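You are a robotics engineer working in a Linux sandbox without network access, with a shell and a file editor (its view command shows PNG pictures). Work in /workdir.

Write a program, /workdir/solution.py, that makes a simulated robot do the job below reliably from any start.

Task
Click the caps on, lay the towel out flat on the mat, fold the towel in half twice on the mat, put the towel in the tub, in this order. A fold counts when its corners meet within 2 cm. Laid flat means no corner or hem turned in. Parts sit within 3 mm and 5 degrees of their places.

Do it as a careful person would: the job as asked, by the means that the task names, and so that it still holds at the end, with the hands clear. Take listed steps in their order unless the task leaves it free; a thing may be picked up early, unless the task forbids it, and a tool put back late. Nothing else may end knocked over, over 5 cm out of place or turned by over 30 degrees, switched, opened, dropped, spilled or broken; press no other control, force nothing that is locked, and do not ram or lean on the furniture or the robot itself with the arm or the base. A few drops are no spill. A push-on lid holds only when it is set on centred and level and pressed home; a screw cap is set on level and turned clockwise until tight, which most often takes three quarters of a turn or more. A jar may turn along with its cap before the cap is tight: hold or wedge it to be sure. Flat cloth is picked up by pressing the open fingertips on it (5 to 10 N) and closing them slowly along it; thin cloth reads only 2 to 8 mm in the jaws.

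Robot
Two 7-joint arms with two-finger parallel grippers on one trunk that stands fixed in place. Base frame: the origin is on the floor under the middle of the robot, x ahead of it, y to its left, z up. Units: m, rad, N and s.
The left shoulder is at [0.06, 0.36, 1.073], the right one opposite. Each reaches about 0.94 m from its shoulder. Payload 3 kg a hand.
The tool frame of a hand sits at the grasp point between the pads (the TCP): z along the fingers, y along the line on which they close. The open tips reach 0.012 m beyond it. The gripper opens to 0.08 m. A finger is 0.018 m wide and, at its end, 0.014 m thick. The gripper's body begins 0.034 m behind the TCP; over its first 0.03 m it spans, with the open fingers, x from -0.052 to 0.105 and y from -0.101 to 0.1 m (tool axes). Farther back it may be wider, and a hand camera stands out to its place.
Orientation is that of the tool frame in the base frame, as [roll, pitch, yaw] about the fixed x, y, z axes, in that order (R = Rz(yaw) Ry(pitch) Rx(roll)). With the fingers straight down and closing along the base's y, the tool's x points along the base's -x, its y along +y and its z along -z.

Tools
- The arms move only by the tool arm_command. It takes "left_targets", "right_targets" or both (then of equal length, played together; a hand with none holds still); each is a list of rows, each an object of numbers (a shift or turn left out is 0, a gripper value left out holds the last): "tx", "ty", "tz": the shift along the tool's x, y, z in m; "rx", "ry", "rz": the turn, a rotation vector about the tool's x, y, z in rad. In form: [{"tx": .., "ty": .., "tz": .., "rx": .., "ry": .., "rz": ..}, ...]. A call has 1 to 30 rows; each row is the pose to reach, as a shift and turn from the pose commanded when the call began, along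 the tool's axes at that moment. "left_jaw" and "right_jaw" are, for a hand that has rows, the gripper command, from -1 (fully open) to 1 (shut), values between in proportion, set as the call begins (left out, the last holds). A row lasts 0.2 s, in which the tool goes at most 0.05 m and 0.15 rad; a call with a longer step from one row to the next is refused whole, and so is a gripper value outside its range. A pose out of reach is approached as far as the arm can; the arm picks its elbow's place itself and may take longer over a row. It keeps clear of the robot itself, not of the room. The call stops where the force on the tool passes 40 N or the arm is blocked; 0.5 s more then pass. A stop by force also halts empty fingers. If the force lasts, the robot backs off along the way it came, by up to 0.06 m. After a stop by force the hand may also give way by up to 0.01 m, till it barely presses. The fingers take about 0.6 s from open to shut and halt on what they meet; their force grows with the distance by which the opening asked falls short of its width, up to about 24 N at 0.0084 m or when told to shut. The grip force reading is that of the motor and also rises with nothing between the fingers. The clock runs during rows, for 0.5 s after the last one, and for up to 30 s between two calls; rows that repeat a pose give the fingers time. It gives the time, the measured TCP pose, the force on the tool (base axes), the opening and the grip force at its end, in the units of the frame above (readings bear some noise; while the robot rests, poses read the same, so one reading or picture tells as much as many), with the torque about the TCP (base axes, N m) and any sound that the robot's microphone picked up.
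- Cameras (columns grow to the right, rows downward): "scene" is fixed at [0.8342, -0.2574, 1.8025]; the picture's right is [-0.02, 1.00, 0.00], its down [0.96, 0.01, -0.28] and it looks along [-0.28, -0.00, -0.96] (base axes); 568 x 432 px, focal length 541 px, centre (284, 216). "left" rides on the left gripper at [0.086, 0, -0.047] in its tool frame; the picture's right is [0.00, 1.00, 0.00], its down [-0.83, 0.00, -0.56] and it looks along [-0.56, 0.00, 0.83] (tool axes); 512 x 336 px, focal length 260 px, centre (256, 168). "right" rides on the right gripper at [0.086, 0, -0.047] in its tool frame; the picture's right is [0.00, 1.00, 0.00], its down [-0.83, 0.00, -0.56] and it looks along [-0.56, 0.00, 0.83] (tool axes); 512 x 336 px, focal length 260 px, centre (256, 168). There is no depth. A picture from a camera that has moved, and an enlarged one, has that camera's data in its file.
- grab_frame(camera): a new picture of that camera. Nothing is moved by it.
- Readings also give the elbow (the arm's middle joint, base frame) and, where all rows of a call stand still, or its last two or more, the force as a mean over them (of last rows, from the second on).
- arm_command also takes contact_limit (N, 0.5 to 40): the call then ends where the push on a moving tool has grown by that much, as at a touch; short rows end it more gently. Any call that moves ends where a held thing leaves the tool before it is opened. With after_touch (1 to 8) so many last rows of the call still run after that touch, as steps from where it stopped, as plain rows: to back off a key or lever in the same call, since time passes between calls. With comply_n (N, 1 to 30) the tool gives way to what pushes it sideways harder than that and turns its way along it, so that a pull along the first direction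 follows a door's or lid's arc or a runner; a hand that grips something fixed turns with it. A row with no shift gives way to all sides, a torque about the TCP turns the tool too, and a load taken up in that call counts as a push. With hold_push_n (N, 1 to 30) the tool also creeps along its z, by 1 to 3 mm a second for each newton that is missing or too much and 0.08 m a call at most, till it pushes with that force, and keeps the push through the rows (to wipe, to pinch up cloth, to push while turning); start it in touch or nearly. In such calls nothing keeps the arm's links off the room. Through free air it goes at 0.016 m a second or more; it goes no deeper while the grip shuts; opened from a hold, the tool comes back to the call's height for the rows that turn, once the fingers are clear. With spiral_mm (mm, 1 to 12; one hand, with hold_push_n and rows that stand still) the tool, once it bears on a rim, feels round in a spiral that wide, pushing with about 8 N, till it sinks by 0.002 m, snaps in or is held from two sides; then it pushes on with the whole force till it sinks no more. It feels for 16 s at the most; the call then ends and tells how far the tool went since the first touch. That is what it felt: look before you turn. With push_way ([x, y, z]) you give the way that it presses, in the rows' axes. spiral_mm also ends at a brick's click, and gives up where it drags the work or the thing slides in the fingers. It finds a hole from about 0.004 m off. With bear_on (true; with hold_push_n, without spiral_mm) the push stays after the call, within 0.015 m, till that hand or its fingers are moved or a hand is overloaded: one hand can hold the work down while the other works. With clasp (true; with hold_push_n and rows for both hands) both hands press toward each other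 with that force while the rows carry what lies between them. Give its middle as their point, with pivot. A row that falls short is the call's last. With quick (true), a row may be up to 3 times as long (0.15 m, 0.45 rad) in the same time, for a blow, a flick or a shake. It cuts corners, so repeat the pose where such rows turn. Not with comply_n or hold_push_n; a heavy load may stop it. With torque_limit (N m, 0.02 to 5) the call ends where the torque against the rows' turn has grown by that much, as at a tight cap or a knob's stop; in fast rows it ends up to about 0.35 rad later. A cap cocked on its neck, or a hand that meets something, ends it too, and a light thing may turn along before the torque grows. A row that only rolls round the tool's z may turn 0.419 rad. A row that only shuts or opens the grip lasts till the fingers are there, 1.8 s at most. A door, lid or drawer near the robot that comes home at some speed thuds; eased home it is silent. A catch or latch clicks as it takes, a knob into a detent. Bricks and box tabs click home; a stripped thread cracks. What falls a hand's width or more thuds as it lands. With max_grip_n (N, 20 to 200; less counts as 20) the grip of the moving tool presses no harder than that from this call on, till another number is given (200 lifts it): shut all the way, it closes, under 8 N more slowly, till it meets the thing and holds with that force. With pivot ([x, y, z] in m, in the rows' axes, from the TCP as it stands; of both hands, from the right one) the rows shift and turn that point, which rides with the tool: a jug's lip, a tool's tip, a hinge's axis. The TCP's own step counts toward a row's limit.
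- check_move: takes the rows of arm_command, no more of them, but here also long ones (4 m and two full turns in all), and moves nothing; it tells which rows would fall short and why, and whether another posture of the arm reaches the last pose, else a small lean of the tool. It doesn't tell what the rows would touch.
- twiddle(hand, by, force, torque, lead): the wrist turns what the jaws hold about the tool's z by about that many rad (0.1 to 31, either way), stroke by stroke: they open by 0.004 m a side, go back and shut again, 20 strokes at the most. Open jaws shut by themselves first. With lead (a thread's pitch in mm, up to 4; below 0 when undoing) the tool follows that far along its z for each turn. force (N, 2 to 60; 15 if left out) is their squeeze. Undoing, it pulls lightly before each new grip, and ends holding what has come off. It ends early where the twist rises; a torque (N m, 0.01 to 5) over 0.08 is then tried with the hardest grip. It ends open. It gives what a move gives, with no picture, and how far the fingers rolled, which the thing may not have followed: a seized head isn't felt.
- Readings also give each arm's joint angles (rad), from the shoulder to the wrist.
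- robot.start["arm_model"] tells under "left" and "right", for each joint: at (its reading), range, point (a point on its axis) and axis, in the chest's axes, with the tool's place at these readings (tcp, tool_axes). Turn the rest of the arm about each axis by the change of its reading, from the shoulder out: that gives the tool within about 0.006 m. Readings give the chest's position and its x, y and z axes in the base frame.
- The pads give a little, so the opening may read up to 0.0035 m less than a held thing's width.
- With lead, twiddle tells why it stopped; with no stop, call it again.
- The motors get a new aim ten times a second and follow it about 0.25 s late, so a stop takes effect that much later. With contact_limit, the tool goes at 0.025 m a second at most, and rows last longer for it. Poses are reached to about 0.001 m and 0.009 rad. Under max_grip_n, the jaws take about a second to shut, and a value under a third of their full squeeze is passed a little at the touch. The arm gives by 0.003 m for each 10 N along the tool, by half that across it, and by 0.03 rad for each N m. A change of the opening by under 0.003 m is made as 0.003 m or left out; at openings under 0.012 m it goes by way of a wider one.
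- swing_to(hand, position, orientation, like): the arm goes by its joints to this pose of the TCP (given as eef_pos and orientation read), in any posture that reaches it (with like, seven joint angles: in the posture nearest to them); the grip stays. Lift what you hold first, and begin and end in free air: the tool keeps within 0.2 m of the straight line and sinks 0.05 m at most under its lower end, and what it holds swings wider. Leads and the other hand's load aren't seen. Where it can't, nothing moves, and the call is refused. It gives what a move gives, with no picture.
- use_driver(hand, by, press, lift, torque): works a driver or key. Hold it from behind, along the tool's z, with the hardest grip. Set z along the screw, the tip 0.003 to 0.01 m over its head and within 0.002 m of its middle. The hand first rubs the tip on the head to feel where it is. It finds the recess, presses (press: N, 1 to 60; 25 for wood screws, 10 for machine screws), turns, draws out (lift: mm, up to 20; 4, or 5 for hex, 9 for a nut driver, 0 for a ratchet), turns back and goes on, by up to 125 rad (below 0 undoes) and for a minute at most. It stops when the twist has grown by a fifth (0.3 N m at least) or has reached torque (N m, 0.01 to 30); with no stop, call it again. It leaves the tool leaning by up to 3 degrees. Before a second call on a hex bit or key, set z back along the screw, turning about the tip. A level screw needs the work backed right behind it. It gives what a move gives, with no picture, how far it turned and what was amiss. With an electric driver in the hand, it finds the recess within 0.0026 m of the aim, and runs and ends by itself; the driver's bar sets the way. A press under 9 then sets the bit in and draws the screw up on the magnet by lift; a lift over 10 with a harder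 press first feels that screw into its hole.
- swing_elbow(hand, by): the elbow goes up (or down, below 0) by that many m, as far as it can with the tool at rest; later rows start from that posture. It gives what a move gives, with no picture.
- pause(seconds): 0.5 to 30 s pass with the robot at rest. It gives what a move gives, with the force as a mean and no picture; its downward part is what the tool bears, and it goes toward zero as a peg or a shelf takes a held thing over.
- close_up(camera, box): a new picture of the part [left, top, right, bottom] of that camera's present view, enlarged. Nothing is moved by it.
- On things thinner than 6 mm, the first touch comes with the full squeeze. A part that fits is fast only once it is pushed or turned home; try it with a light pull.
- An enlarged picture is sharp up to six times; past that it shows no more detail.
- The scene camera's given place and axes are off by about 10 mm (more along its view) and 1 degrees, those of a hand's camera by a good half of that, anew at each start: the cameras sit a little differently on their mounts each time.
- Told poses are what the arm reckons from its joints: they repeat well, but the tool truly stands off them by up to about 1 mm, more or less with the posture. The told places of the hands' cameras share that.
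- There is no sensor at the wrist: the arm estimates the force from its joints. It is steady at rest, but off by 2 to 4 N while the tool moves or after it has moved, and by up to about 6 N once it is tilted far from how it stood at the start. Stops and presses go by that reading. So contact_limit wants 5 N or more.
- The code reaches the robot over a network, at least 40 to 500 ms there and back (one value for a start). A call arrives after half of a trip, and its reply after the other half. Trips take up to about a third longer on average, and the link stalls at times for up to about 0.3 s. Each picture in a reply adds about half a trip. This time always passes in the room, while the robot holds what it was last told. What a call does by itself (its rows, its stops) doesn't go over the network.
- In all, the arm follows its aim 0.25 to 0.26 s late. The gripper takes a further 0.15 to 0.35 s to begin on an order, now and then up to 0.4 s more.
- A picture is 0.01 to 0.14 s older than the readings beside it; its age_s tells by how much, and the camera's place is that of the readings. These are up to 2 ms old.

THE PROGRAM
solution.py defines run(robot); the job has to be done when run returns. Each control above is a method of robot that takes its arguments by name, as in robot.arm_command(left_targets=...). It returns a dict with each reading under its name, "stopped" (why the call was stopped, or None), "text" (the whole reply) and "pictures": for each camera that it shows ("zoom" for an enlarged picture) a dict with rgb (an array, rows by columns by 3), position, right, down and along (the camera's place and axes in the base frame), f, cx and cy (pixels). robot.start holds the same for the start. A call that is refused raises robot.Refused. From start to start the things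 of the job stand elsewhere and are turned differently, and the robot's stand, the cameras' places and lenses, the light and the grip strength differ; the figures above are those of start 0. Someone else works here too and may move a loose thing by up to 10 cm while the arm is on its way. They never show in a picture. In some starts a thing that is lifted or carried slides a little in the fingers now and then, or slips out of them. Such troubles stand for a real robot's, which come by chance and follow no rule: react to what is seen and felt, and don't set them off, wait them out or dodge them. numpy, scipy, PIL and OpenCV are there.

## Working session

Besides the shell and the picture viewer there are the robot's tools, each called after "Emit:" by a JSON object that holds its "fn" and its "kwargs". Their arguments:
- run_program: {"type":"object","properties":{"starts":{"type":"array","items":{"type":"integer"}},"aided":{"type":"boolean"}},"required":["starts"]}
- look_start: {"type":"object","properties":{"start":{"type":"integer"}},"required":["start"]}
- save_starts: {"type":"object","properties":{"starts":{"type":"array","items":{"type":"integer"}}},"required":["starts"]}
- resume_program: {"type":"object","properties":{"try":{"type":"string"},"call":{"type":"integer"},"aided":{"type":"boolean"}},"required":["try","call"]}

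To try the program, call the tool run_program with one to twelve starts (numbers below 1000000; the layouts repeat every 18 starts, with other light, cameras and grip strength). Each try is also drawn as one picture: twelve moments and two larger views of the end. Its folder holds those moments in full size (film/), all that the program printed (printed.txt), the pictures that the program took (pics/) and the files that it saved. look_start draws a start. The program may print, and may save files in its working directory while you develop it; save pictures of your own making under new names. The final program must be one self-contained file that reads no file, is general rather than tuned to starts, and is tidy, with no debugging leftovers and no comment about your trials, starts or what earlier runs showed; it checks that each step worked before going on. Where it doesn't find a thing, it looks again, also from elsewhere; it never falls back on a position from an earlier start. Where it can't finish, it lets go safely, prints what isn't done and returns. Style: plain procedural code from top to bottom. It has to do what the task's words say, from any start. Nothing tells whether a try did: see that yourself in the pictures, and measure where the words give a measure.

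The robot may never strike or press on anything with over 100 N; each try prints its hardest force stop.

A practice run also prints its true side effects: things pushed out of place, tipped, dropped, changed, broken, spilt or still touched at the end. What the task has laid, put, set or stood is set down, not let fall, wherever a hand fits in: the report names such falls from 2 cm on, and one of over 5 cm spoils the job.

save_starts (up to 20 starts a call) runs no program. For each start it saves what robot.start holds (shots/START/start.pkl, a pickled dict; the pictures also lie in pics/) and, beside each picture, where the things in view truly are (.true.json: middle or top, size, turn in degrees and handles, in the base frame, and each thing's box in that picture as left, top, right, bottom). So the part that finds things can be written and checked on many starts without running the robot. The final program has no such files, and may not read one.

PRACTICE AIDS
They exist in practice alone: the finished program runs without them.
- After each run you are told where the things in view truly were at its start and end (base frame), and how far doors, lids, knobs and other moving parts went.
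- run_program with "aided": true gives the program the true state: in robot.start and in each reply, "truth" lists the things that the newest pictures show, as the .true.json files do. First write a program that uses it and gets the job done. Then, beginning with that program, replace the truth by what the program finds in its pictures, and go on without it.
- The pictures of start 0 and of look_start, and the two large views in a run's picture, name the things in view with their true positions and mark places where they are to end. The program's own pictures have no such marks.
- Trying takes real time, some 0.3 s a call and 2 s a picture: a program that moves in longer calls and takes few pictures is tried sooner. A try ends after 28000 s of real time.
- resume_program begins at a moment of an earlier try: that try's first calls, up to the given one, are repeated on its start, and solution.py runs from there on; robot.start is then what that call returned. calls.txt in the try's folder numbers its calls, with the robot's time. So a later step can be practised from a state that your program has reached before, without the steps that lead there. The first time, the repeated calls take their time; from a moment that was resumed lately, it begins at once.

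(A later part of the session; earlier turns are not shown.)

Emit:
{"fn": "run_program", "kwargs": {"starts": [0,1,2,4,6,8,9,10,11,13,15,17], "aided": true}}

```text
start 0: the program ran to its end; ended at 243 s after 137 calls; force stops 0; side effects: none; picture: runs/044_start0/film.png
truly, at the start (base frame, m): glue manifold middle [0.608, -0.524, 0.763], turned 174.0 degrees; yellow port cap middle [0.719, -0.497, 0.749], turned -79.0 degrees; yellow port cap middle [0.585, -0.6, 0.749], turned -129.0 degrees; yellow port cap middle [0.468, -0.465, 0.749], turned 120.0 degrees; yellow port cap middle [0.453, -0.558, 0.749], turned -37.0 degrees; towel middle [0.77, 0.027, 0.756], its own corners [[0.745, 0.028, 0.741], [0.714, -0.04, 0.756], [0.729, 0.003, 0.777], [0.832, 0.138, 0.741]], 28% lying open; mat top [0.64, -0.255, 0.741], turned -90.0 degrees; tub middle [0.54, 0.07, 0.765], turned -90.0 degrees; burnt screen middle [0.89, -0.095, 0.765], turned -90.0 degrees; new screen middle [0.875, -0.155, 0.765], turned -90.0 degrees; screen retainer middle [0.92, -0.035, 0.745], turned -90.0 degrees
truly, at the end (base frame, m): glue manifold middle [0.608, -0.524, 0.763], turned 174.0 degrees; yellow port cap middle [0.719, -0.497, 0.749], turned -79.0 degrees; yellow port cap middle [0.585, -0.6, 0.749], turned -129.0 degrees; yellow port cap middle [0.468, -0.465, 0.749], turned 120.0 degrees; yellow port cap middle [0.453, -0.558, 0.749], turned -37.0 degrees; towel middle [0.697, -0.069, 0.753], its own corners [[0.759, 0.102, 0.746], [0.723, -0.048, 0.741], [0.547, -0.199, 0.759], [0.684, -0.101, 0.755]], 35% lying open; mat top [0.64, -0.255, 0.741], turned -90.0 degrees; tub top [0.54, 0.07, 0.744], turned -90.0 degrees; tub middle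 [0.54, 0.07, 0.765], turned -90.0 degrees; new screen middle [0.875, -0.155, 0.765], turned -90.0 degrees; burnt screen middle [0.89, -0.095, 0.765], turned -90.0 degrees; glue filter base middle [0.895, -0.27, 0.803], turned -90.0 degrees; screen retainer middle [0.92, -0.035, 0.745], turned -90.0 degrees; filter bell middle [0.885, -0.395, 0.777], turned -90.0 degrees

start 1: the program ran to its end; ended at 302 s after 157 calls; force stops 2, the hardest at 40 N; side effects: none; picture: runs/044_start1/film.png
truly, at the start (base frame, m): glue manifold middle [0.603, -0.413, 0.763], turned -91.0 degrees; yellow port cap middle [0.523, -0.399, 0.749], turned -16.0 degrees; yellow port cap middle [0.415, -0.439, 0.749], turned 48.0 degrees; yellow port cap middle [0.362, -0.449, 0.749], turned -148.0 degrees; yellow port cap middle [0.371, -0.409, 0.749], turned 178.0 degrees; towel middle [0.683, 0.158, 0.756], its own corners [[0.659, 0.152, 0.741], [0.666, 0.093, 0.78], [0.669, 0.089, 0.774], [0.68, 0.276, 0.741]], 28% lying open; mat top [0.54, -0.155, 0.741], turned -90.0 degrees; tub top [0.44, 0.17, 0.744], turned -90.0 degrees; tub middle [0.44, 0.17, 0.765], turned -90.0 degrees; scrap tray middle [0.72, -0.425, 0.755], turned -90.0 degrees; filter bell middle [0.785, -0.295, 0.777], turned -90.0 degrees; black thumb nut middle [0.815, -0.36, 0.749], turned -90.0 degrees; rubber stamp middle [0.49, 0.455, 0.918], turned -90.0 degrees; burnt screen middle [0.79, 0.005, 0.765], turned -90.0 degrees; new screen middle [0.775, -0.055, 0.765], turned -90.0 degrees; test record slip middle [0.375, 0.44, 0.881], its own corners [[0.325, 0.474, 0.88], [0.325, 0.406, 0.881], [0.425, 0.406, 0.88], [0.425, 0.474, 0.88]], 100% lying open
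truly, at the end (base frame, m): glue manifold middle [0.603, -0.413, 0.763], turned -91.0 degrees; yellow port cap middle [0.523, -0.399, 0.749], turned -16.0 degrees; yellow port cap middle [0.415, -0.439, 0.749], turned 48.0 degrees; yellow port cap middle [0.362, -0.449, 0.749], turned -148.0 degrees; yellow port cap middle [0.371, -0.409, 0.749], turned 178.0 degrees; towel middle [0.438, -0.138, 0.753], its own corners [[0.501, -0.129, 0.744], [0.45, -0.323, 0.757], [0.546, -0.134, 0.746], [0.431, 0.024, 0.742]], 34% lying open; mat top [0.54, -0.155, 0.741], turned -90.0 degrees; tub top [0.44, 0.17, 0.744], turned -90.0 degrees; test record slip middle [0.375, 0.44, 0.881], its own corners [[0.325, 0.474, 0.88], [0.325, 0.406, 0.881], [0.425, 0.406, 0.88], [0.425, 0.474, 0.88]], 100% lying open; rubber stamp middle [0.49, 0.455, 0.918], turned -90.0 degrees; tub middle [0.44, 0.17, 0.765], turned -90.0 degrees; filter bell middle [0.785, -0.295, 0.777], turned -90.0 degrees

start 2: the program ran to its end; ended at 200 s after 123 calls; force stops 0; side effects: none; picture: runs/044_start2/film.png
truly, at the start (base frame, m): glue manifold middle [0.472, -0.353, 0.764], turned -76.0 degrees; yellow port cap middle [0.345, -0.493, 0.749], turned -166.0 degrees; yellow port cap middle [0.463, -0.461, 0.749], turned 159.0 degrees; yellow port cap middle [0.516, -0.494, 0.749], turned -116.0 degrees; yellow port cap middle [0.598, -0.404, 0.749], turned 155.0 degrees; towel middle [0.661, 0.234, 0.758], its own corners [[0.644, 0.229, 0.741], [0.655, 0.162, 0.757], [0.633, 0.174, 0.763], [0.666, 0.358, 0.741]], 26% lying open; mat top [0.54, -0.155, 0.741], turned -90.0 degrees; tub top [0.44, 0.17, 0.744], turned -90.0 degrees; tub middle [0.44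, 0.17, 0.765], turned -90.0 degrees; scrap tray middle [0.72, -0.425, 0.755], turned -90.0 degrees; filter bell middle [0.785, -0.295, 0.777], turned -90.0 degrees
truly, at the end (base frame, m): glue manifold middle [0.472, -0.353, 0.764], turned -76.0 degrees; yellow port cap middle [0.345, -0.493, 0.749], turned -166.0 degrees; yellow port cap middle [0.463, -0.461, 0.749], turned 159.0 degrees; yellow port cap middle [0.516, -0.494, 0.749], turned -116.0 degrees; yellow port cap middle [0.598, -0.404, 0.749], turned 155.0 degrees; towel middle [0.526, -0.12, 0.742], its own corners [[0.382, 0.027, 0.742], [0.377, -0.262, 0.75], [0.669, -0.272, 0.749], [0.676, 0.025, 0.742]], 100% lying open; mat top [0.54, -0.155, 0.741], turned -90.0 degrees; tub top [0.44, 0.17, 0.744], turned -90.0 degrees; test record slip middle [0.375, 0.44, 0.881], its own corners [[0.325, 0.474, 0.88], [0.325, 0.406, 0.881], [0.425, 0.406, 0.88], [0.425, 0.474, 0.88]], 100% lying open; tub middle [0.44, 0.17, 0.765], turned -90.0 degrees; new screen middle [0.775, -0.055, 0.765], turned -90.0 degrees; burnt screen middle [0.79, 0.005, 0.765], turned -90.0 degrees

start 4: the program ran to its end; ended at 328 s after 161 calls; force stops 1, the hardest at 40 N; side effects: none; picture: runs/044_start4/film.png
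truly, at the start (base frame, m): glue manifold middle [0.511, -0.686, 0.763], turned -92.0 degrees; yellow port cap middle [0.326, -0.628, 0.749], turned 34.0 degrees; yellow port cap middle [0.4, -0.68, 0.749], turned -173.0 degrees; yellow port cap middle [0.38, -0.747, 0.749], turned 62.0 degrees; yellow port cap middle [0.321, -0.747, 0.749], turned 97.0 degrees; towel middle [0.605, -0.123, 0.755], its own corners [[0.588, -0.118, 0.741], [0.568, -0.193, 0.743], [0.555, -0.166, 0.759], [0.669, -0.017, 0.741]], 28% lying open; mat top [0.49, -0.405, 0.741], turned -90.0 degrees; tub top [0.39, -0.08, 0.744], turned -90.0 degrees; burnt screen middle [0.74, -0.245, 0.765], turned -90.0 degrees; tub middle [0.39, -0.08, 0.765], turned -90.0 degrees; screen retainer middle [0.77, -0.185, 0.745], turned -90.0 degrees; new screen middle [0.725, -0.305, 0.765], turned -90.0 degrees; filter bell middle [0.735, -0.545, 0.777], turned -90.0 degrees; glue filter base middle [0.745, -0.42, 0.803], turned -90.0 degrees; scrap tray middle [0.67, -0.675, 0.755], turned -90.0 degrees
truly, at the end (base frame, m): glue manifold middle [0.511, -0.686, 0.763], turned -92.0 degrees; yellow port cap middle [0.326, -0.628, 0.749], turned 34.0 degrees; yellow port cap middle [0.4, -0.68, 0.749], turned -173.0 degrees; yellow port cap middle [0.38, -0.747, 0.749], turned 62.0 degrees; yellow port cap middle [0.321, -0.747, 0.749], turned 97.0 degrees; towel middle [0.479, -0.391, 0.747], its own corners [[0.355, -0.539, 0.742], [0.634, -0.513, 0.743], [0.551, -0.315, 0.743], [0.342, -0.279, 0.742]], 76% lying open; mat top [0.49, -0.405, 0.741], turned -90.0 degrees; tub top [0.39, -0.08, 0.744], turned -90.0 degrees; test record slip middle [0.325, 0.19, 0.881], its own corners [[0.275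, 0.224, 0.88], [0.275, 0.156, 0.881], [0.375, 0.156, 0.88], [0.375, 0.224, 0.88]], 100% lying open; test record slip middle [0.329, 0.262, 0.881], its own corners [[0.279, 0.296, 0.88], [0.279, 0.228, 0.88], [0.379, 0.228, 0.88], [0.379, 0.296, 0.88]], 100% lying open; tub middle [0.39, -0.08, 0.765], turned -90.0 degrees; new screen middle [0.725, -0.305, 0.765], turned -90.0 degrees; burnt screen middle [0.74, -0.245, 0.765], turned -90.0 degrees; glue filter base middle [0.745, -0.42, 0.803], turned -90.0 degrees

start 6: the program ran to its end; ended at 266 s after 130 calls; force stops 1, the hardest at 40 N; side effects: none; picture: runs/044_start6/film.png
truly, at the start (base frame, m): glue manifold middle [0.509, -0.645, 0.763], turned -156.0 degrees; yellow port cap middle [0.399, -0.646, 0.749], turned 127.0 degrees; yellow port cap middle [0.591, -0.726, 0.749], turned -78.0 degrees; yellow port cap middle [0.301, -0.748, 0.749], turned 177.0 degrees; yellow port cap middle [0.512, -0.74, 0.749], turned -138.0 degrees; towel middle [0.624, -0.042, 0.755], its own corners [[0.601, -0.036, 0.741], [0.562, -0.103, 0.748], [0.595, -0.05, 0.765], [0.691, 0.048, 0.741]], 28% lying open; mat top [0.49, -0.405, 0.741], turned -90.0 degrees; tub top [0.39, -0.08, 0.744], turned -90.0 degrees; tub middle [0.39, -0.08, 0.765], turned -90.0 degrees; burnt screen middle [0.74, -0.245, 0.765], turned -90.0 degrees; screen retainer middle [0.77, -0.185, 0.745], turned -90.0 degrees; new screen middle [0.725, -0.305, 0.765], turned -90.0 degrees; test record slip middle [0.329, 0.262, 0.881], its own corners [[0.279, 0.296, 0.88], [0.279, 0.228, 0.88], [0.379, 0.228, 0.88], [0.379, 0.296, 0.88]], 100% lying open
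truly, at the end (base frame, m): glue manifold middle [0.509, -0.645, 0.763], turned -156.0 degrees; yellow port cap middle [0.399, -0.646, 0.749], turned 127.0 degrees; yellow port cap middle [0.591, -0.726, 0.749], turned -78.0 degrees; yellow port cap middle [0.301, -0.748, 0.749], turned 177.0 degrees; yellow port cap middle [0.512, -0.74, 0.749], turned -138.0 degrees; towel middle [0.551, -0.215, 0.757], its own corners [[0.623, -0.118, 0.75], [0.476, -0.224, 0.744], [0.626, -0.121, 0.745], [0.54, -0.27, 0.746]], 19% lying open; mat top [0.49, -0.405, 0.741], turned -90.0 degrees; tub top [0.39, -0.08, 0.744], turned -90.0 degrees; rubber stamp middle [0.44, 0.205, 0.918], turned -90.0 degrees; test record slip middle [0.325, 0.19, 0.881], its own corners [[0.275, 0.224, 0.88], [0.275, 0.156, 0.881], [0.375, 0.156, 0.88], [0.375, 0.224, 0.88]], 100% lying open; test record slip middle [0.329, 0.262, 0.881], its own corners [[0.279, 0.296, 0.88], [0.279, 0.228, 0.88], [0.379, 0.228, 0.88], [0.379, 0.296, 0.88]], 100% lying open; new screen middle [0.725, -0.305, 0.765], turned -90.0 degrees; burnt screen middle [0.74, -0.245, 0.765], turned -90.0 degrees; tub middle [0.39, -0.08, 0.765], turned -90.0 degrees; glue filter base middle [0.745, -0.42, 0.803], turned -90.0 degrees; screen retainer middle [0.77, -0.185, 0.745], turned -90.0 degrees

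start 8: the program ran to its end; ended at 344 s after 150 calls; force stops 0; side effects: none; picture: runs/044_start8/film.png
truly, at the start (base frame, m): glue manifold middle [0.451, -0.539, 0.763], turned -9.0 degrees; yellow port cap middle [0.357, -0.612, 0.749], turned 35.0 degrees; yellow port cap middle [0.571, -0.567, 0.749], turned 46.0 degrees; yellow port cap middle [0.414, -0.646, 0.749], turned 119.0 degrees; yellow port cap middle [0.546, -0.642, 0.749], turned 9.0 degrees; towel middle [0.588, -0.02, 0.755], its own corners [[0.57, -0.016, 0.741], [0.535, -0.076, 0.755], [0.553, -0.078, 0.753], [0.633, 0.084, 0.741]], 28% lying open; mat top [0.49, -0.305, 0.741], turned -90.0 degrees; tub top [0.39, 0.02, 0.744], turned -90.0 degrees; tub middle [0.39, 0.02, 0.765], turned -90.0 degrees; rubber stamp middle [0.44, 0.305, 0.918], turned -90.0 degrees; scrap tray middle [0.67, -0.575, 0.755], turned -90.0 degrees; burnt screen middle [0.74, -0.145, 0.765], turned -90.0 degrees; filter bell middle [0.735, -0.445, 0.777], turned -90.0 degrees; new screen middle [0.725, -0.205, 0.765], turned -90.0 degrees; test record slip middle [0.325, 0.29, 0.881], its own corners [[0.275, 0.324, 0.88], [0.275, 0.256, 0.881], [0.375, 0.256, 0.88], [0.375, 0.324, 0.88]], 100% lying open; screen retainer middle [0.77, -0.085, 0.745], turned -90.0 degrees
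truly, at the end (base frame, m): glue manifold middle [0.451, -0.539, 0.763], turned -9.0 degrees; yellow port cap middle [0.357, -0.612, 0.749], turned 35.0 degrees; yellow port cap middle [0.571, -0.567, 0.749], turned 46.0 degrees; yellow port cap middle [0.414, -0.646, 0.749], turned 119.0 degrees; yellow port cap middle [0.546, -0.642, 0.749], turned 9.0 degrees; towel middle [0.576, -0.012, 0.753], its own corners [[0.614, 0.097, 0.748], [0.547, -0.033, 0.741], [0.62, 0.09, 0.743], [0.556, -0.072, 0.766]], 24% lying open; mat top [0.49, -0.305, 0.741], turned -90.0 degrees; tub top [0.39, 0.02, 0.744], turned -90.0 degrees; burnt screen middle [0.74, -0.145, 0.765], turned -90.0 degrees; tub middle [0.39, 0.02, 0.765], turned -90.0 degrees; scrap tray middle [0.67, -0.575, 0.755], turned -90.0 degrees; new screen middle [0.725, -0.205, 0.765], turned -90.0 degrees; screen retainer middle [0.77, -0.085, 0.745], turned -90.0 degrees; filter bell middle [0.735, -0.445, 0.777], turned -90.0 degrees; rubber stamp middle [0.44, 0.305, 0.918], turned -90.0 degrees; black thumb nut middle [0.765, -0.51, 0.749], turned -90.0 degrees

start 9: the program ran to its end; ended at 256 s after 145 calls; force stops 0; side effects: none; picture: runs/044_start9/film.png
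truly, at the start (base frame, m): glue manifold middle [0.58, -0.519, 0.763], turned -151.0 degrees; yellow port cap middle [0.47, -0.557, 0.749], turned -110.0 degrees; yellow port cap middle [0.372, -0.393, 0.749], turned 66.0 degrees; yellow port cap middle [0.572, -0.432, 0.749], turned -64.0 degrees; yellow port cap middle [0.418, -0.428, 0.749], turned 24.0 degrees; towel middle [0.69, 0.085, 0.755], its own corners [[0.668, 0.085, 0.741], [0.657, 0.012, 0.749], [0.654, 0.031, 0.752], [0.738, 0.179, 0.741]], 27% lying open; mat top [0.59, -0.205, 0.741], turned -90.0 degrees; tub top [0.49, 0.12, 0.744], turned -90.0 degrees; tub middle [0.49, 0.12, 0.765], turned -90.0 degrees; test record slip middle [0.425, 0.39, 0.881], its own corners [[0.375, 0.424, 0.88], [0.375, 0.356, 0.881], [0.475, 0.356, 0.88], [0.475, 0.424, 0.88]], 100% lying open; rubber stamp middle [0.54, 0.405, 0.918], turned -90.0 degrees; test record slip middle [0.429, 0.462, 0.881], its own corners [[0.379, 0.496, 0.88], [0.379, 0.428, 0.88], [0.479, 0.428, 0.88], [0.479, 0.496, 0.88]], 100% lying open
truly, at the end (base frame, m): glue manifold middle [0.58, -0.519, 0.763], turned -151.0 degrees; yellow port cap middle [0.47, -0.557, 0.749], turned -110.0 degrees; yellow port cap middle [0.372, -0.393, 0.749], turned 66.0 degrees; yellow port cap middle [0.572, -0.432, 0.749], turned -64.0 degrees; yellow port cap middle [0.418, -0.428, 0.749], turned 24.0 degrees; towel middle [0.645, -0.131, 0.748], its own corners [[0.516, -0.123, 0.748], [0.712, -0.322, 0.753], [0.511, -0.127, 0.743], [0.714, 0.049, 0.741]], 45% lying open; mat top [0.59, -0.205, 0.741], turned -90.0 degrees; tub top [0.49, 0.12, 0.744], turned -90.0 degrees; test record slip middle [0.425, 0.39, 0.881], its own corners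 [[0.375, 0.424, 0.88], [0.375, 0.356, 0.881], [0.475, 0.356, 0.88], [0.475, 0.424, 0.88]], 100% lying open; rubber stamp middle [0.54, 0.405, 0.918], turned -90.0 degrees; test record slip middle [0.429, 0.462, 0.881], its own corners [[0.379, 0.496, 0.88], [0.379, 0.428, 0.88], [0.479, 0.428, 0.88], [0.479, 0.496, 0.88]], 100% lying open; tub middle [0.49, 0.12, 0.765], turned -90.0 degrees; test record slip middle [0.425, 0.534, 0.881], its own corners [[0.375, 0.568, 0.88], [0.375, 0.5, 0.88], [0.475, 0.5, 0.88], [0.475, 0.568, 0.88]], 100% lying open; filter bell middle [0.835, -0.345, 0.777], turned -90.0 degrees; glue filter base middle [0.845, -0.22, 0.803], turned -90.0 degrees; new screen middle [0.825, -0.105, 0.765], turned -90.0 degrees

start 10: the program ran to its end; ended at 359 s after 178 calls; force stops 0; side effects: none; picture: runs/044_start10/film.png
truly, at the start (base frame, m): glue manifold middle [0.615, -0.501, 0.764], turned -143.0 degrees; yellow port cap middle [0.693, -0.644, 0.749], turned -116.0 degrees; yellow port cap middle [0.513, -0.521, 0.749], turned -1.0 degrees; yellow port cap middle [0.472, -0.533, 0.749], turned -5.0 degrees; yellow port cap middle [0.595, -0.611, 0.749], turned 43.0 degrees; towel middle [0.743, -0.022, 0.755], its own corners [[0.722, -0.019, 0.741], [0.71, -0.094, 0.744], [0.711, -0.079, 0.749], [0.802, 0.087, 0.741]], 29% lying open; mat top [0.64, -0.305, 0.741], turned -90.0 degrees; tub top [0.54, 0.02, 0.744], turned -90.0 degrees; tub middle [0.54, 0.02, 0.765], turned -90.0 degrees; test record slip middle [0.475, 0.29, 0.881], its own corners [[0.425, 0.324, 0.88], [0.425, 0.256, 0.881], [0.525, 0.256, 0.88], [0.525, 0.324, 0.88]], 100% lying open
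truly, at the end (base frame, m): glue manifold middle [0.615, -0.501, 0.764], turned -143.0 degrees; yellow port cap middle [0.693, -0.644, 0.749], turned -116.0 degrees; yellow port cap middle [0.513, -0.521, 0.749], turned -1.0 degrees; yellow port cap middle [0.472, -0.533, 0.749], turned -5.0 degrees; yellow port cap middle [0.595, -0.611, 0.749], turned 43.0 degrees; towel middle [0.633, -0.274, 0.744], its own corners [[0.769, -0.26, 0.744], [0.768, -0.422, 0.743], [0.478, -0.38, 0.742], [0.51, -0.183, 0.754]], 77% lying open; mat top [0.64, -0.305, 0.741], turned -90.0 degrees; tub top [0.54, 0.02, 0.744], turned -90.0 degrees; test record slip middle [0.475, 0.29, 0.881], its own corners [[0.425, 0.324, 0.88], [0.425, 0.256, 0.881], [0.525, 0.256, 0.88], [0.525, 0.324, 0.88]], 100% lying open; tub middle [0.54, 0.02, 0.765], turned -90.0 degrees; filter bell middle [0.885, -0.445, 0.777], turned -90.0 degrees; glue filter base middle [0.895, -0.32, 0.803], turned -90.0 degrees; scrap tray middle [0.82, -0.575, 0.755], turned -90.0 degrees; new screen middle [0.875, -0.205, 0.765], turned -90.0 degrees

start 11: the program ran to its end; ended at 277 s after 169 calls; force stops 1, the hardest at 40 N; side effects: none; picture: runs/044_start11/film.png
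truly, at the start (base frame, m): glue manifold middle [0.615, -0.455, 0.763], turned 180.0 degrees; yellow port cap middle [0.508, -0.468, 0.749], turned 63.0 degrees; yellow port cap middle [0.428, -0.509, 0.749], turned -159.0 degrees; yellow port cap middle [0.672, -0.406, 0.749], turned -114.0 degrees; yellow port cap middle [0.582, -0.528, 0.749], turned 164.0 degrees; towel middle [0.732, 0.121, 0.756], its own corners [[0.71, 0.115, 0.741], [0.7, 0.067, 0.757], [0.713, 0.048, 0.754], [0.735, 0.238, 0.741]], 28% lying open; mat top [0.59, -0.205, 0.741], turned -90.0 degrees; tub top [0.49, 0.12, 0.744], turned -90.0 degrees; tub middle [0.49, 0.12, 0.765], turned -90.0 degrees; test record slip middle [0.425, 0.39, 0.881], its own corners [[0.375, 0.424, 0.88], [0.375, 0.356, 0.881], [0.475, 0.356, 0.88], [0.475, 0.424, 0.88]], 100% lying open; scrap tray middle [0.77, -0.475, 0.755], turned -90.0 degrees; filter bell middle [0.835, -0.345, 0.777], turned -90.0 degrees
truly, at the end (base frame, m): glue manifold middle [0.615, -0.455, 0.763], turned 180.0 degrees; yellow port cap middle [0.508, -0.468, 0.749], turned 63.0 degrees; yellow port cap middle [0.428, -0.509, 0.749], turned -159.0 degrees; yellow port cap middle [0.672, -0.406, 0.749], turned -114.0 degrees; yellow port cap middle [0.582, -0.528, 0.749], turned 164.0 degrees; towel middle [0.528, -0.247, 0.751], its own corners [[0.444, -0.334, 0.755], [0.655, -0.367, 0.757], [0.447, -0.331, 0.747], [0.44, -0.084, 0.758]], 38% lying open; mat top [0.59, -0.205, 0.741], turned -90.0 degrees; tub top [0.49, 0.12, 0.744], turned -90.0 degrees; test record slip middle [0.425, 0.39, 0.881], its own corners [[0.375, 0.424, 0.88], [0.375, 0.356, 0.881], [0.475, 0.356, 0.88], [0.475, 0.424, 0.88]], 100%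 lying open; tub middle [0.49, 0.12, 0.765], turned -90.0 degrees; filter bell middle [0.835, -0.345, 0.777], turned -90.0 degrees; scrap tray middle [0.77, -0.475, 0.755], turned -90.0 degrees; glue filter base middle [0.845, -0.22, 0.803], turned -90.0 degrees

start 13: the program ran to its end; ended at 213 s after 131 calls; force stops 1, the hardest at 40 N; side effects: none; picture: runs/044_start13/film.png
truly, at the start (base frame, m): glue manifold middle [0.59, -0.35, 0.764], turned -138.0 degrees; yellow port cap middle [0.32, -0.457, 0.749], turned -133.0 degrees; yellow port cap middle [0.409, -0.379, 0.749], turned -95.0 degrees; yellow port cap middle [0.572, -0.497, 0.749], turned -169.0 degrees; yellow port cap middle [0.487, -0.389, 0.749], turned -4.0 degrees; towel middle [0.668, 0.179, 0.756], its own corners [[0.645, 0.176, 0.741], [0.628, 0.117, 0.767], [0.646, 0.11, 0.758], [0.714, 0.3, 0.741]], 31% lying open; mat top [0.54, -0.155, 0.741], turned -90.0 degrees; tub top [0.44, 0.17, 0.744], turned -90.0 degrees; burnt screen middle [0.79, 0.005, 0.765], turned -90.0 degrees; new screen middle [0.775, -0.055, 0.765], turned -90.0 degrees; scrap tray middle [0.72, -0.425, 0.755], turned -90.0 degrees; tub middle [0.44, 0.17, 0.765], turned -90.0 degrees; screen retainer middle [0.82, 0.065, 0.745], turned -90.0 degrees; glue filter base middle [0.795, -0.17, 0.803], turned -90.0 degrees; filter bell middle [0.785, -0.295, 0.777], turned -90.0 degrees
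truly, at the end (base frame, m): glue manifold middle [0.59, -0.349, 0.764], turned -139.0 degrees; yellow port cap middle [0.32, -0.457, 0.749], turned -133.0 degrees; yellow port cap middle [0.409, -0.379, 0.749], turned -95.0 degrees; yellow port cap middle [0.572, -0.497, 0.749], turned -169.0 degrees; yellow port cap middle [0.487, -0.389, 0.749], turned -4.0 degrees; towel middle [0.5, -0.157, 0.744], its own corners [[0.364, -0.316, 0.749], [0.644, -0.285, 0.741], [0.646, -0.007, 0.742], [0.352, -0.031, 0.741]], 92% lying open; mat top [0.54, -0.155, 0.741], turned -90.0 degrees; tub top [0.44, 0.17, 0.744], turned -90.0 degrees; test record slip middle [0.375, 0.44, 0.881], its own corners [[0.325, 0.474, 0.88], [0.325, 0.406, 0.881], [0.425, 0.406, 0.88], [0.425, 0.474, 0.88]], 100% lying open; rubber stamp middle [0.49, 0.455, 0.918], turned -90.0 degrees; tub middle [0.44, 0.17, 0.765], turned -90.0 degrees; new screen middle [0.775, -0.055, 0.765], turned -90.0 degrees; press lever middle [0.788, 0.49, 1.164], turned to -0.0 degrees (shut 0.0, open 105.0)
truly, parts that move: press lever turns from 0 (shut) to 105 (open) degrees: -0 at the start, -0 to -0 on the way, -0 at the end

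start 15: the program ran to its end; ended at 279 s after 150 calls; force stops 1, the hardest at 40 N; side effects: none; picture: runs/044_start15/film.png
truly, at the start (base frame, m): glue manifold middle [0.549, -0.657, 0.763], turned 98.0 degrees; yellow port cap middle [0.64, -0.639, 0.749], turned -30.0 degrees; yellow port cap middle [0.411, -0.626, 0.749], turned -138.0 degrees; yellow port cap middle [0.359, -0.708, 0.749], turned -63.0 degrees; yellow port cap middle [0.471, -0.627, 0.749], turned 5.0 degrees; towel middle [0.711, -0.031, 0.755], its own corners [[0.69, -0.037, 0.741], [0.692, -0.111, 0.743], [0.672, -0.082, 0.761], [0.751, 0.063, 0.741]], 28% lying open; mat top [0.54, -0.355, 0.741], turned -90.0 degrees; tub top [0.44, -0.03, 0.744], turned -90.0 degrees; rubber stamp middle [0.49, 0.255, 0.918], turned -90.0 degrees; tub middle [0.44, -0.03, 0.765], turned -90.0 degrees; test record slip middle [0.375, 0.24, 0.881], its own corners [[0.325, 0.274, 0.88], [0.325, 0.206, 0.881], [0.425, 0.206, 0.88], [0.425, 0.274, 0.88]], 100% lying open; stem guide block middle [0.59, 0.335, 0.895], turned -96.0 degrees; scrap tray middle [0.72, -0.625, 0.755], turned -90.0 degrees; filter bell middle [0.785, -0.495, 0.777], turned -90.0 degrees; burnt screen middle [0.79, -0.195, 0.765], turned -90.0 degrees; screen retainer middle [0.82, -0.135, 0.745], turned -90.0 degrees
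truly, at the end (base frame, m): glue manifold middle [0.549, -0.657, 0.763], turned 98.0 degrees; yellow port cap middle [0.64, -0.639, 0.749], turned -30.0 degrees; yellow port cap middle [0.411, -0.626, 0.749], turned -138.0 degrees; yellow port cap middle [0.359, -0.708, 0.749], turned -63.0 degrees; yellow port cap middle [0.471, -0.627, 0.749], turned 5.0 degrees; towel middle [0.566, -0.185, 0.758], its own corners [[0.492, -0.256, 0.743], [0.551, -0.206, 0.742], [0.68, -0.014, 0.741], [0.577, -0.255, 0.767]], 27% lying open; mat top [0.54, -0.355, 0.741], turned -90.0 degrees; tub top [0.44, -0.03, 0.744], turned -90.0 degrees; rubber stamp middle [0.49, 0.255, 0.918], turned -90.0 degrees; test record slip middle [0.375, 0.24, 0.881], its own corners [[0.325, 0.274, 0.88], [0.325, 0.206, 0.881], [0.425, 0.206, 0.88], [0.425, 0.274, 0.88]], 100% lying open; test record slip middle [0.379, 0.312, 0.881], its own corners [[0.329, 0.346, 0.88], [0.329, 0.278, 0.88], [0.429, 0.278, 0.88], [0.429, 0.346, 0.88]], 100% lying open; stem guide block middle [0.59, 0.335, 0.895], turned -96.0 degrees; new screen middle [0.775, -0.255, 0.765], turned -90.0 degrees; burnt screen middle [0.79, -0.195, 0.765], turned -90.0 degrees; tub middle [0.44, -0.03, 0.765], turned -90.0 degrees; glue filter base middle [0.795, -0.37, 0.803], turned -90.0 degrees

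start 17: the program ran to its end; ended at 328 s after 165 calls; force stops 1, the hardest at 40 N; side effects: none; picture: runs/044_start17/film.png
truly, at the start (base frame, m): glue manifold middle [0.686, -0.446, 0.763], turned -135.0 degrees; yellow port cap middle [0.533, -0.4, 0.749], turned 4.0 degrees; yellow port cap middle [0.457, -0.408, 0.749], turned 148.0 degrees; yellow port cap middle [0.572, -0.359, 0.749], turned -165.0 degrees; yellow port cap middle [0.524, -0.499, 0.749], turned 76.0 degrees; towel middle [0.749, 0.189, 0.756], its own corners [[0.728, 0.186, 0.741], [0.739, 0.105, 0.758], [0.706, 0.155, 0.765], [0.796, 0.308, 0.741]], 28% lying open; mat top [0.64, -0.155, 0.741], turned -90.0 degrees; tub middle [0.54, 0.17, 0.765], turned -90.0 degrees; burnt screen middle [0.89, 0.005, 0.765], turned -90.0 degrees; new screen middle [0.875, -0.055, 0.765], turned -90.0 degrees; screen retainer middle [0.92, 0.065, 0.745], turned -90.0 degrees; glue filter base middle [0.895, -0.17, 0.803], turned -90.0 degrees; filter bell middle [0.885, -0.295, 0.777], turned -90.0 degrees
truly, at the end (base frame, m): glue manifold middle [0.686, -0.446, 0.763], turned -135.0 degrees; yellow port cap middle [0.533, -0.4, 0.749], turned 4.0 degrees; yellow port cap middle [0.457, -0.408, 0.749], turned 148.0 degrees; yellow port cap middle [0.572, -0.359, 0.749], turned -165.0 degrees; yellow port cap middle [0.524, -0.499, 0.749], turned 76.0 degrees; towel middle [0.628, -0.153, 0.744], its own corners [[0.493, -0.023, 0.754], [0.484, -0.297, 0.742], [0.77, -0.301, 0.742], [0.773, -0.004, 0.742]], 92% lying open; mat top [0.64, -0.155, 0.741], turned -90.0 degrees; tub top [0.54, 0.17, 0.744], turned -90.0 degrees; tub middle [0.54, 0.17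, 0.765], turned -90.0 degrees; new screen middle [0.875, -0.055, 0.765], turned -90.0 degrees; burnt screen middle [0.89, 0.005, 0.765], turned -90.0 degrees; glue filter base middle [0.895, -0.17, 0.803], turned -90.0 degrees
```

```bash
cd /workdir; cat > dev/grid.py <<'E'
import sys, glob, re
from PIL import Image, ImageDraw
run, pat, cols, w = sys.argv[1], sys.argv[2], int(sys.argv[3]), int(sys.argv[4])
only = [int(a) for a in sys.argv[5:]]
dirs = sorted(glob.glob(f'/workdir/runs/{run}_start*'), key=lambda d: int(d.split('start')[1]))
dirs = [d for d in dirs if not only or int(d.split('start')[1]) in only]
h = int(w * 0.72)
M = Image.new('RGB', (w * cols, h * len(dirs)))
for r, d in enumerate(dirs):
    for c, f in enumerate([f for f in sorted(glob.glob(d + '/s[0-9]*.jpg')) if re.search(pat, f.split('/')[-1])][:cols]):
        i = Image.open(f).convert('RGB')
        if i.size == (860, 560): i = i.crop((60, 20, 810, 560))
        s = min(w / i.width, h / i.height); i = i.resize((int(i.width * s), int(i.height * s)), Image.LANCZOS)
        t = d.split('start')[1] + '/' + f.split('/')[-1][1:-4]; D = ImageDraw.Draw(i); D.rectangle([0, 0, 6 * len(t) + 4, 12], fill=0); D.text((2, 0), t, fill=(255, 255, 0))
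        M.paste(i, (w * c, h * r))
M.save('/workdir/pics/m.png')
E
python3 dev/grid.py 044 . 6 320 0 1 2 4 6 8; cp pics/m.png pics/m1.png; python3 dev/grid.py 044 . 6 320 9 10 11 13 15 17; grep -h slack runs/044_start{0,1,2,4,6,8,9,10,11,13,15,17}/notes.txt | grep away | cut -c8- | tr '\n' '|'
```

```text
slack 0.02 away 0|slack 0.02 away 1|slack 0 away 0|slack 0.01 away 1|slack 0 away 0|slack 0.01 away 0|slack 0 away 1|slack 0.01 away 0|slack 0 away 1|slack 0.02 away 1|slack 0.02 away 0|slack 0.01 away 1|
```

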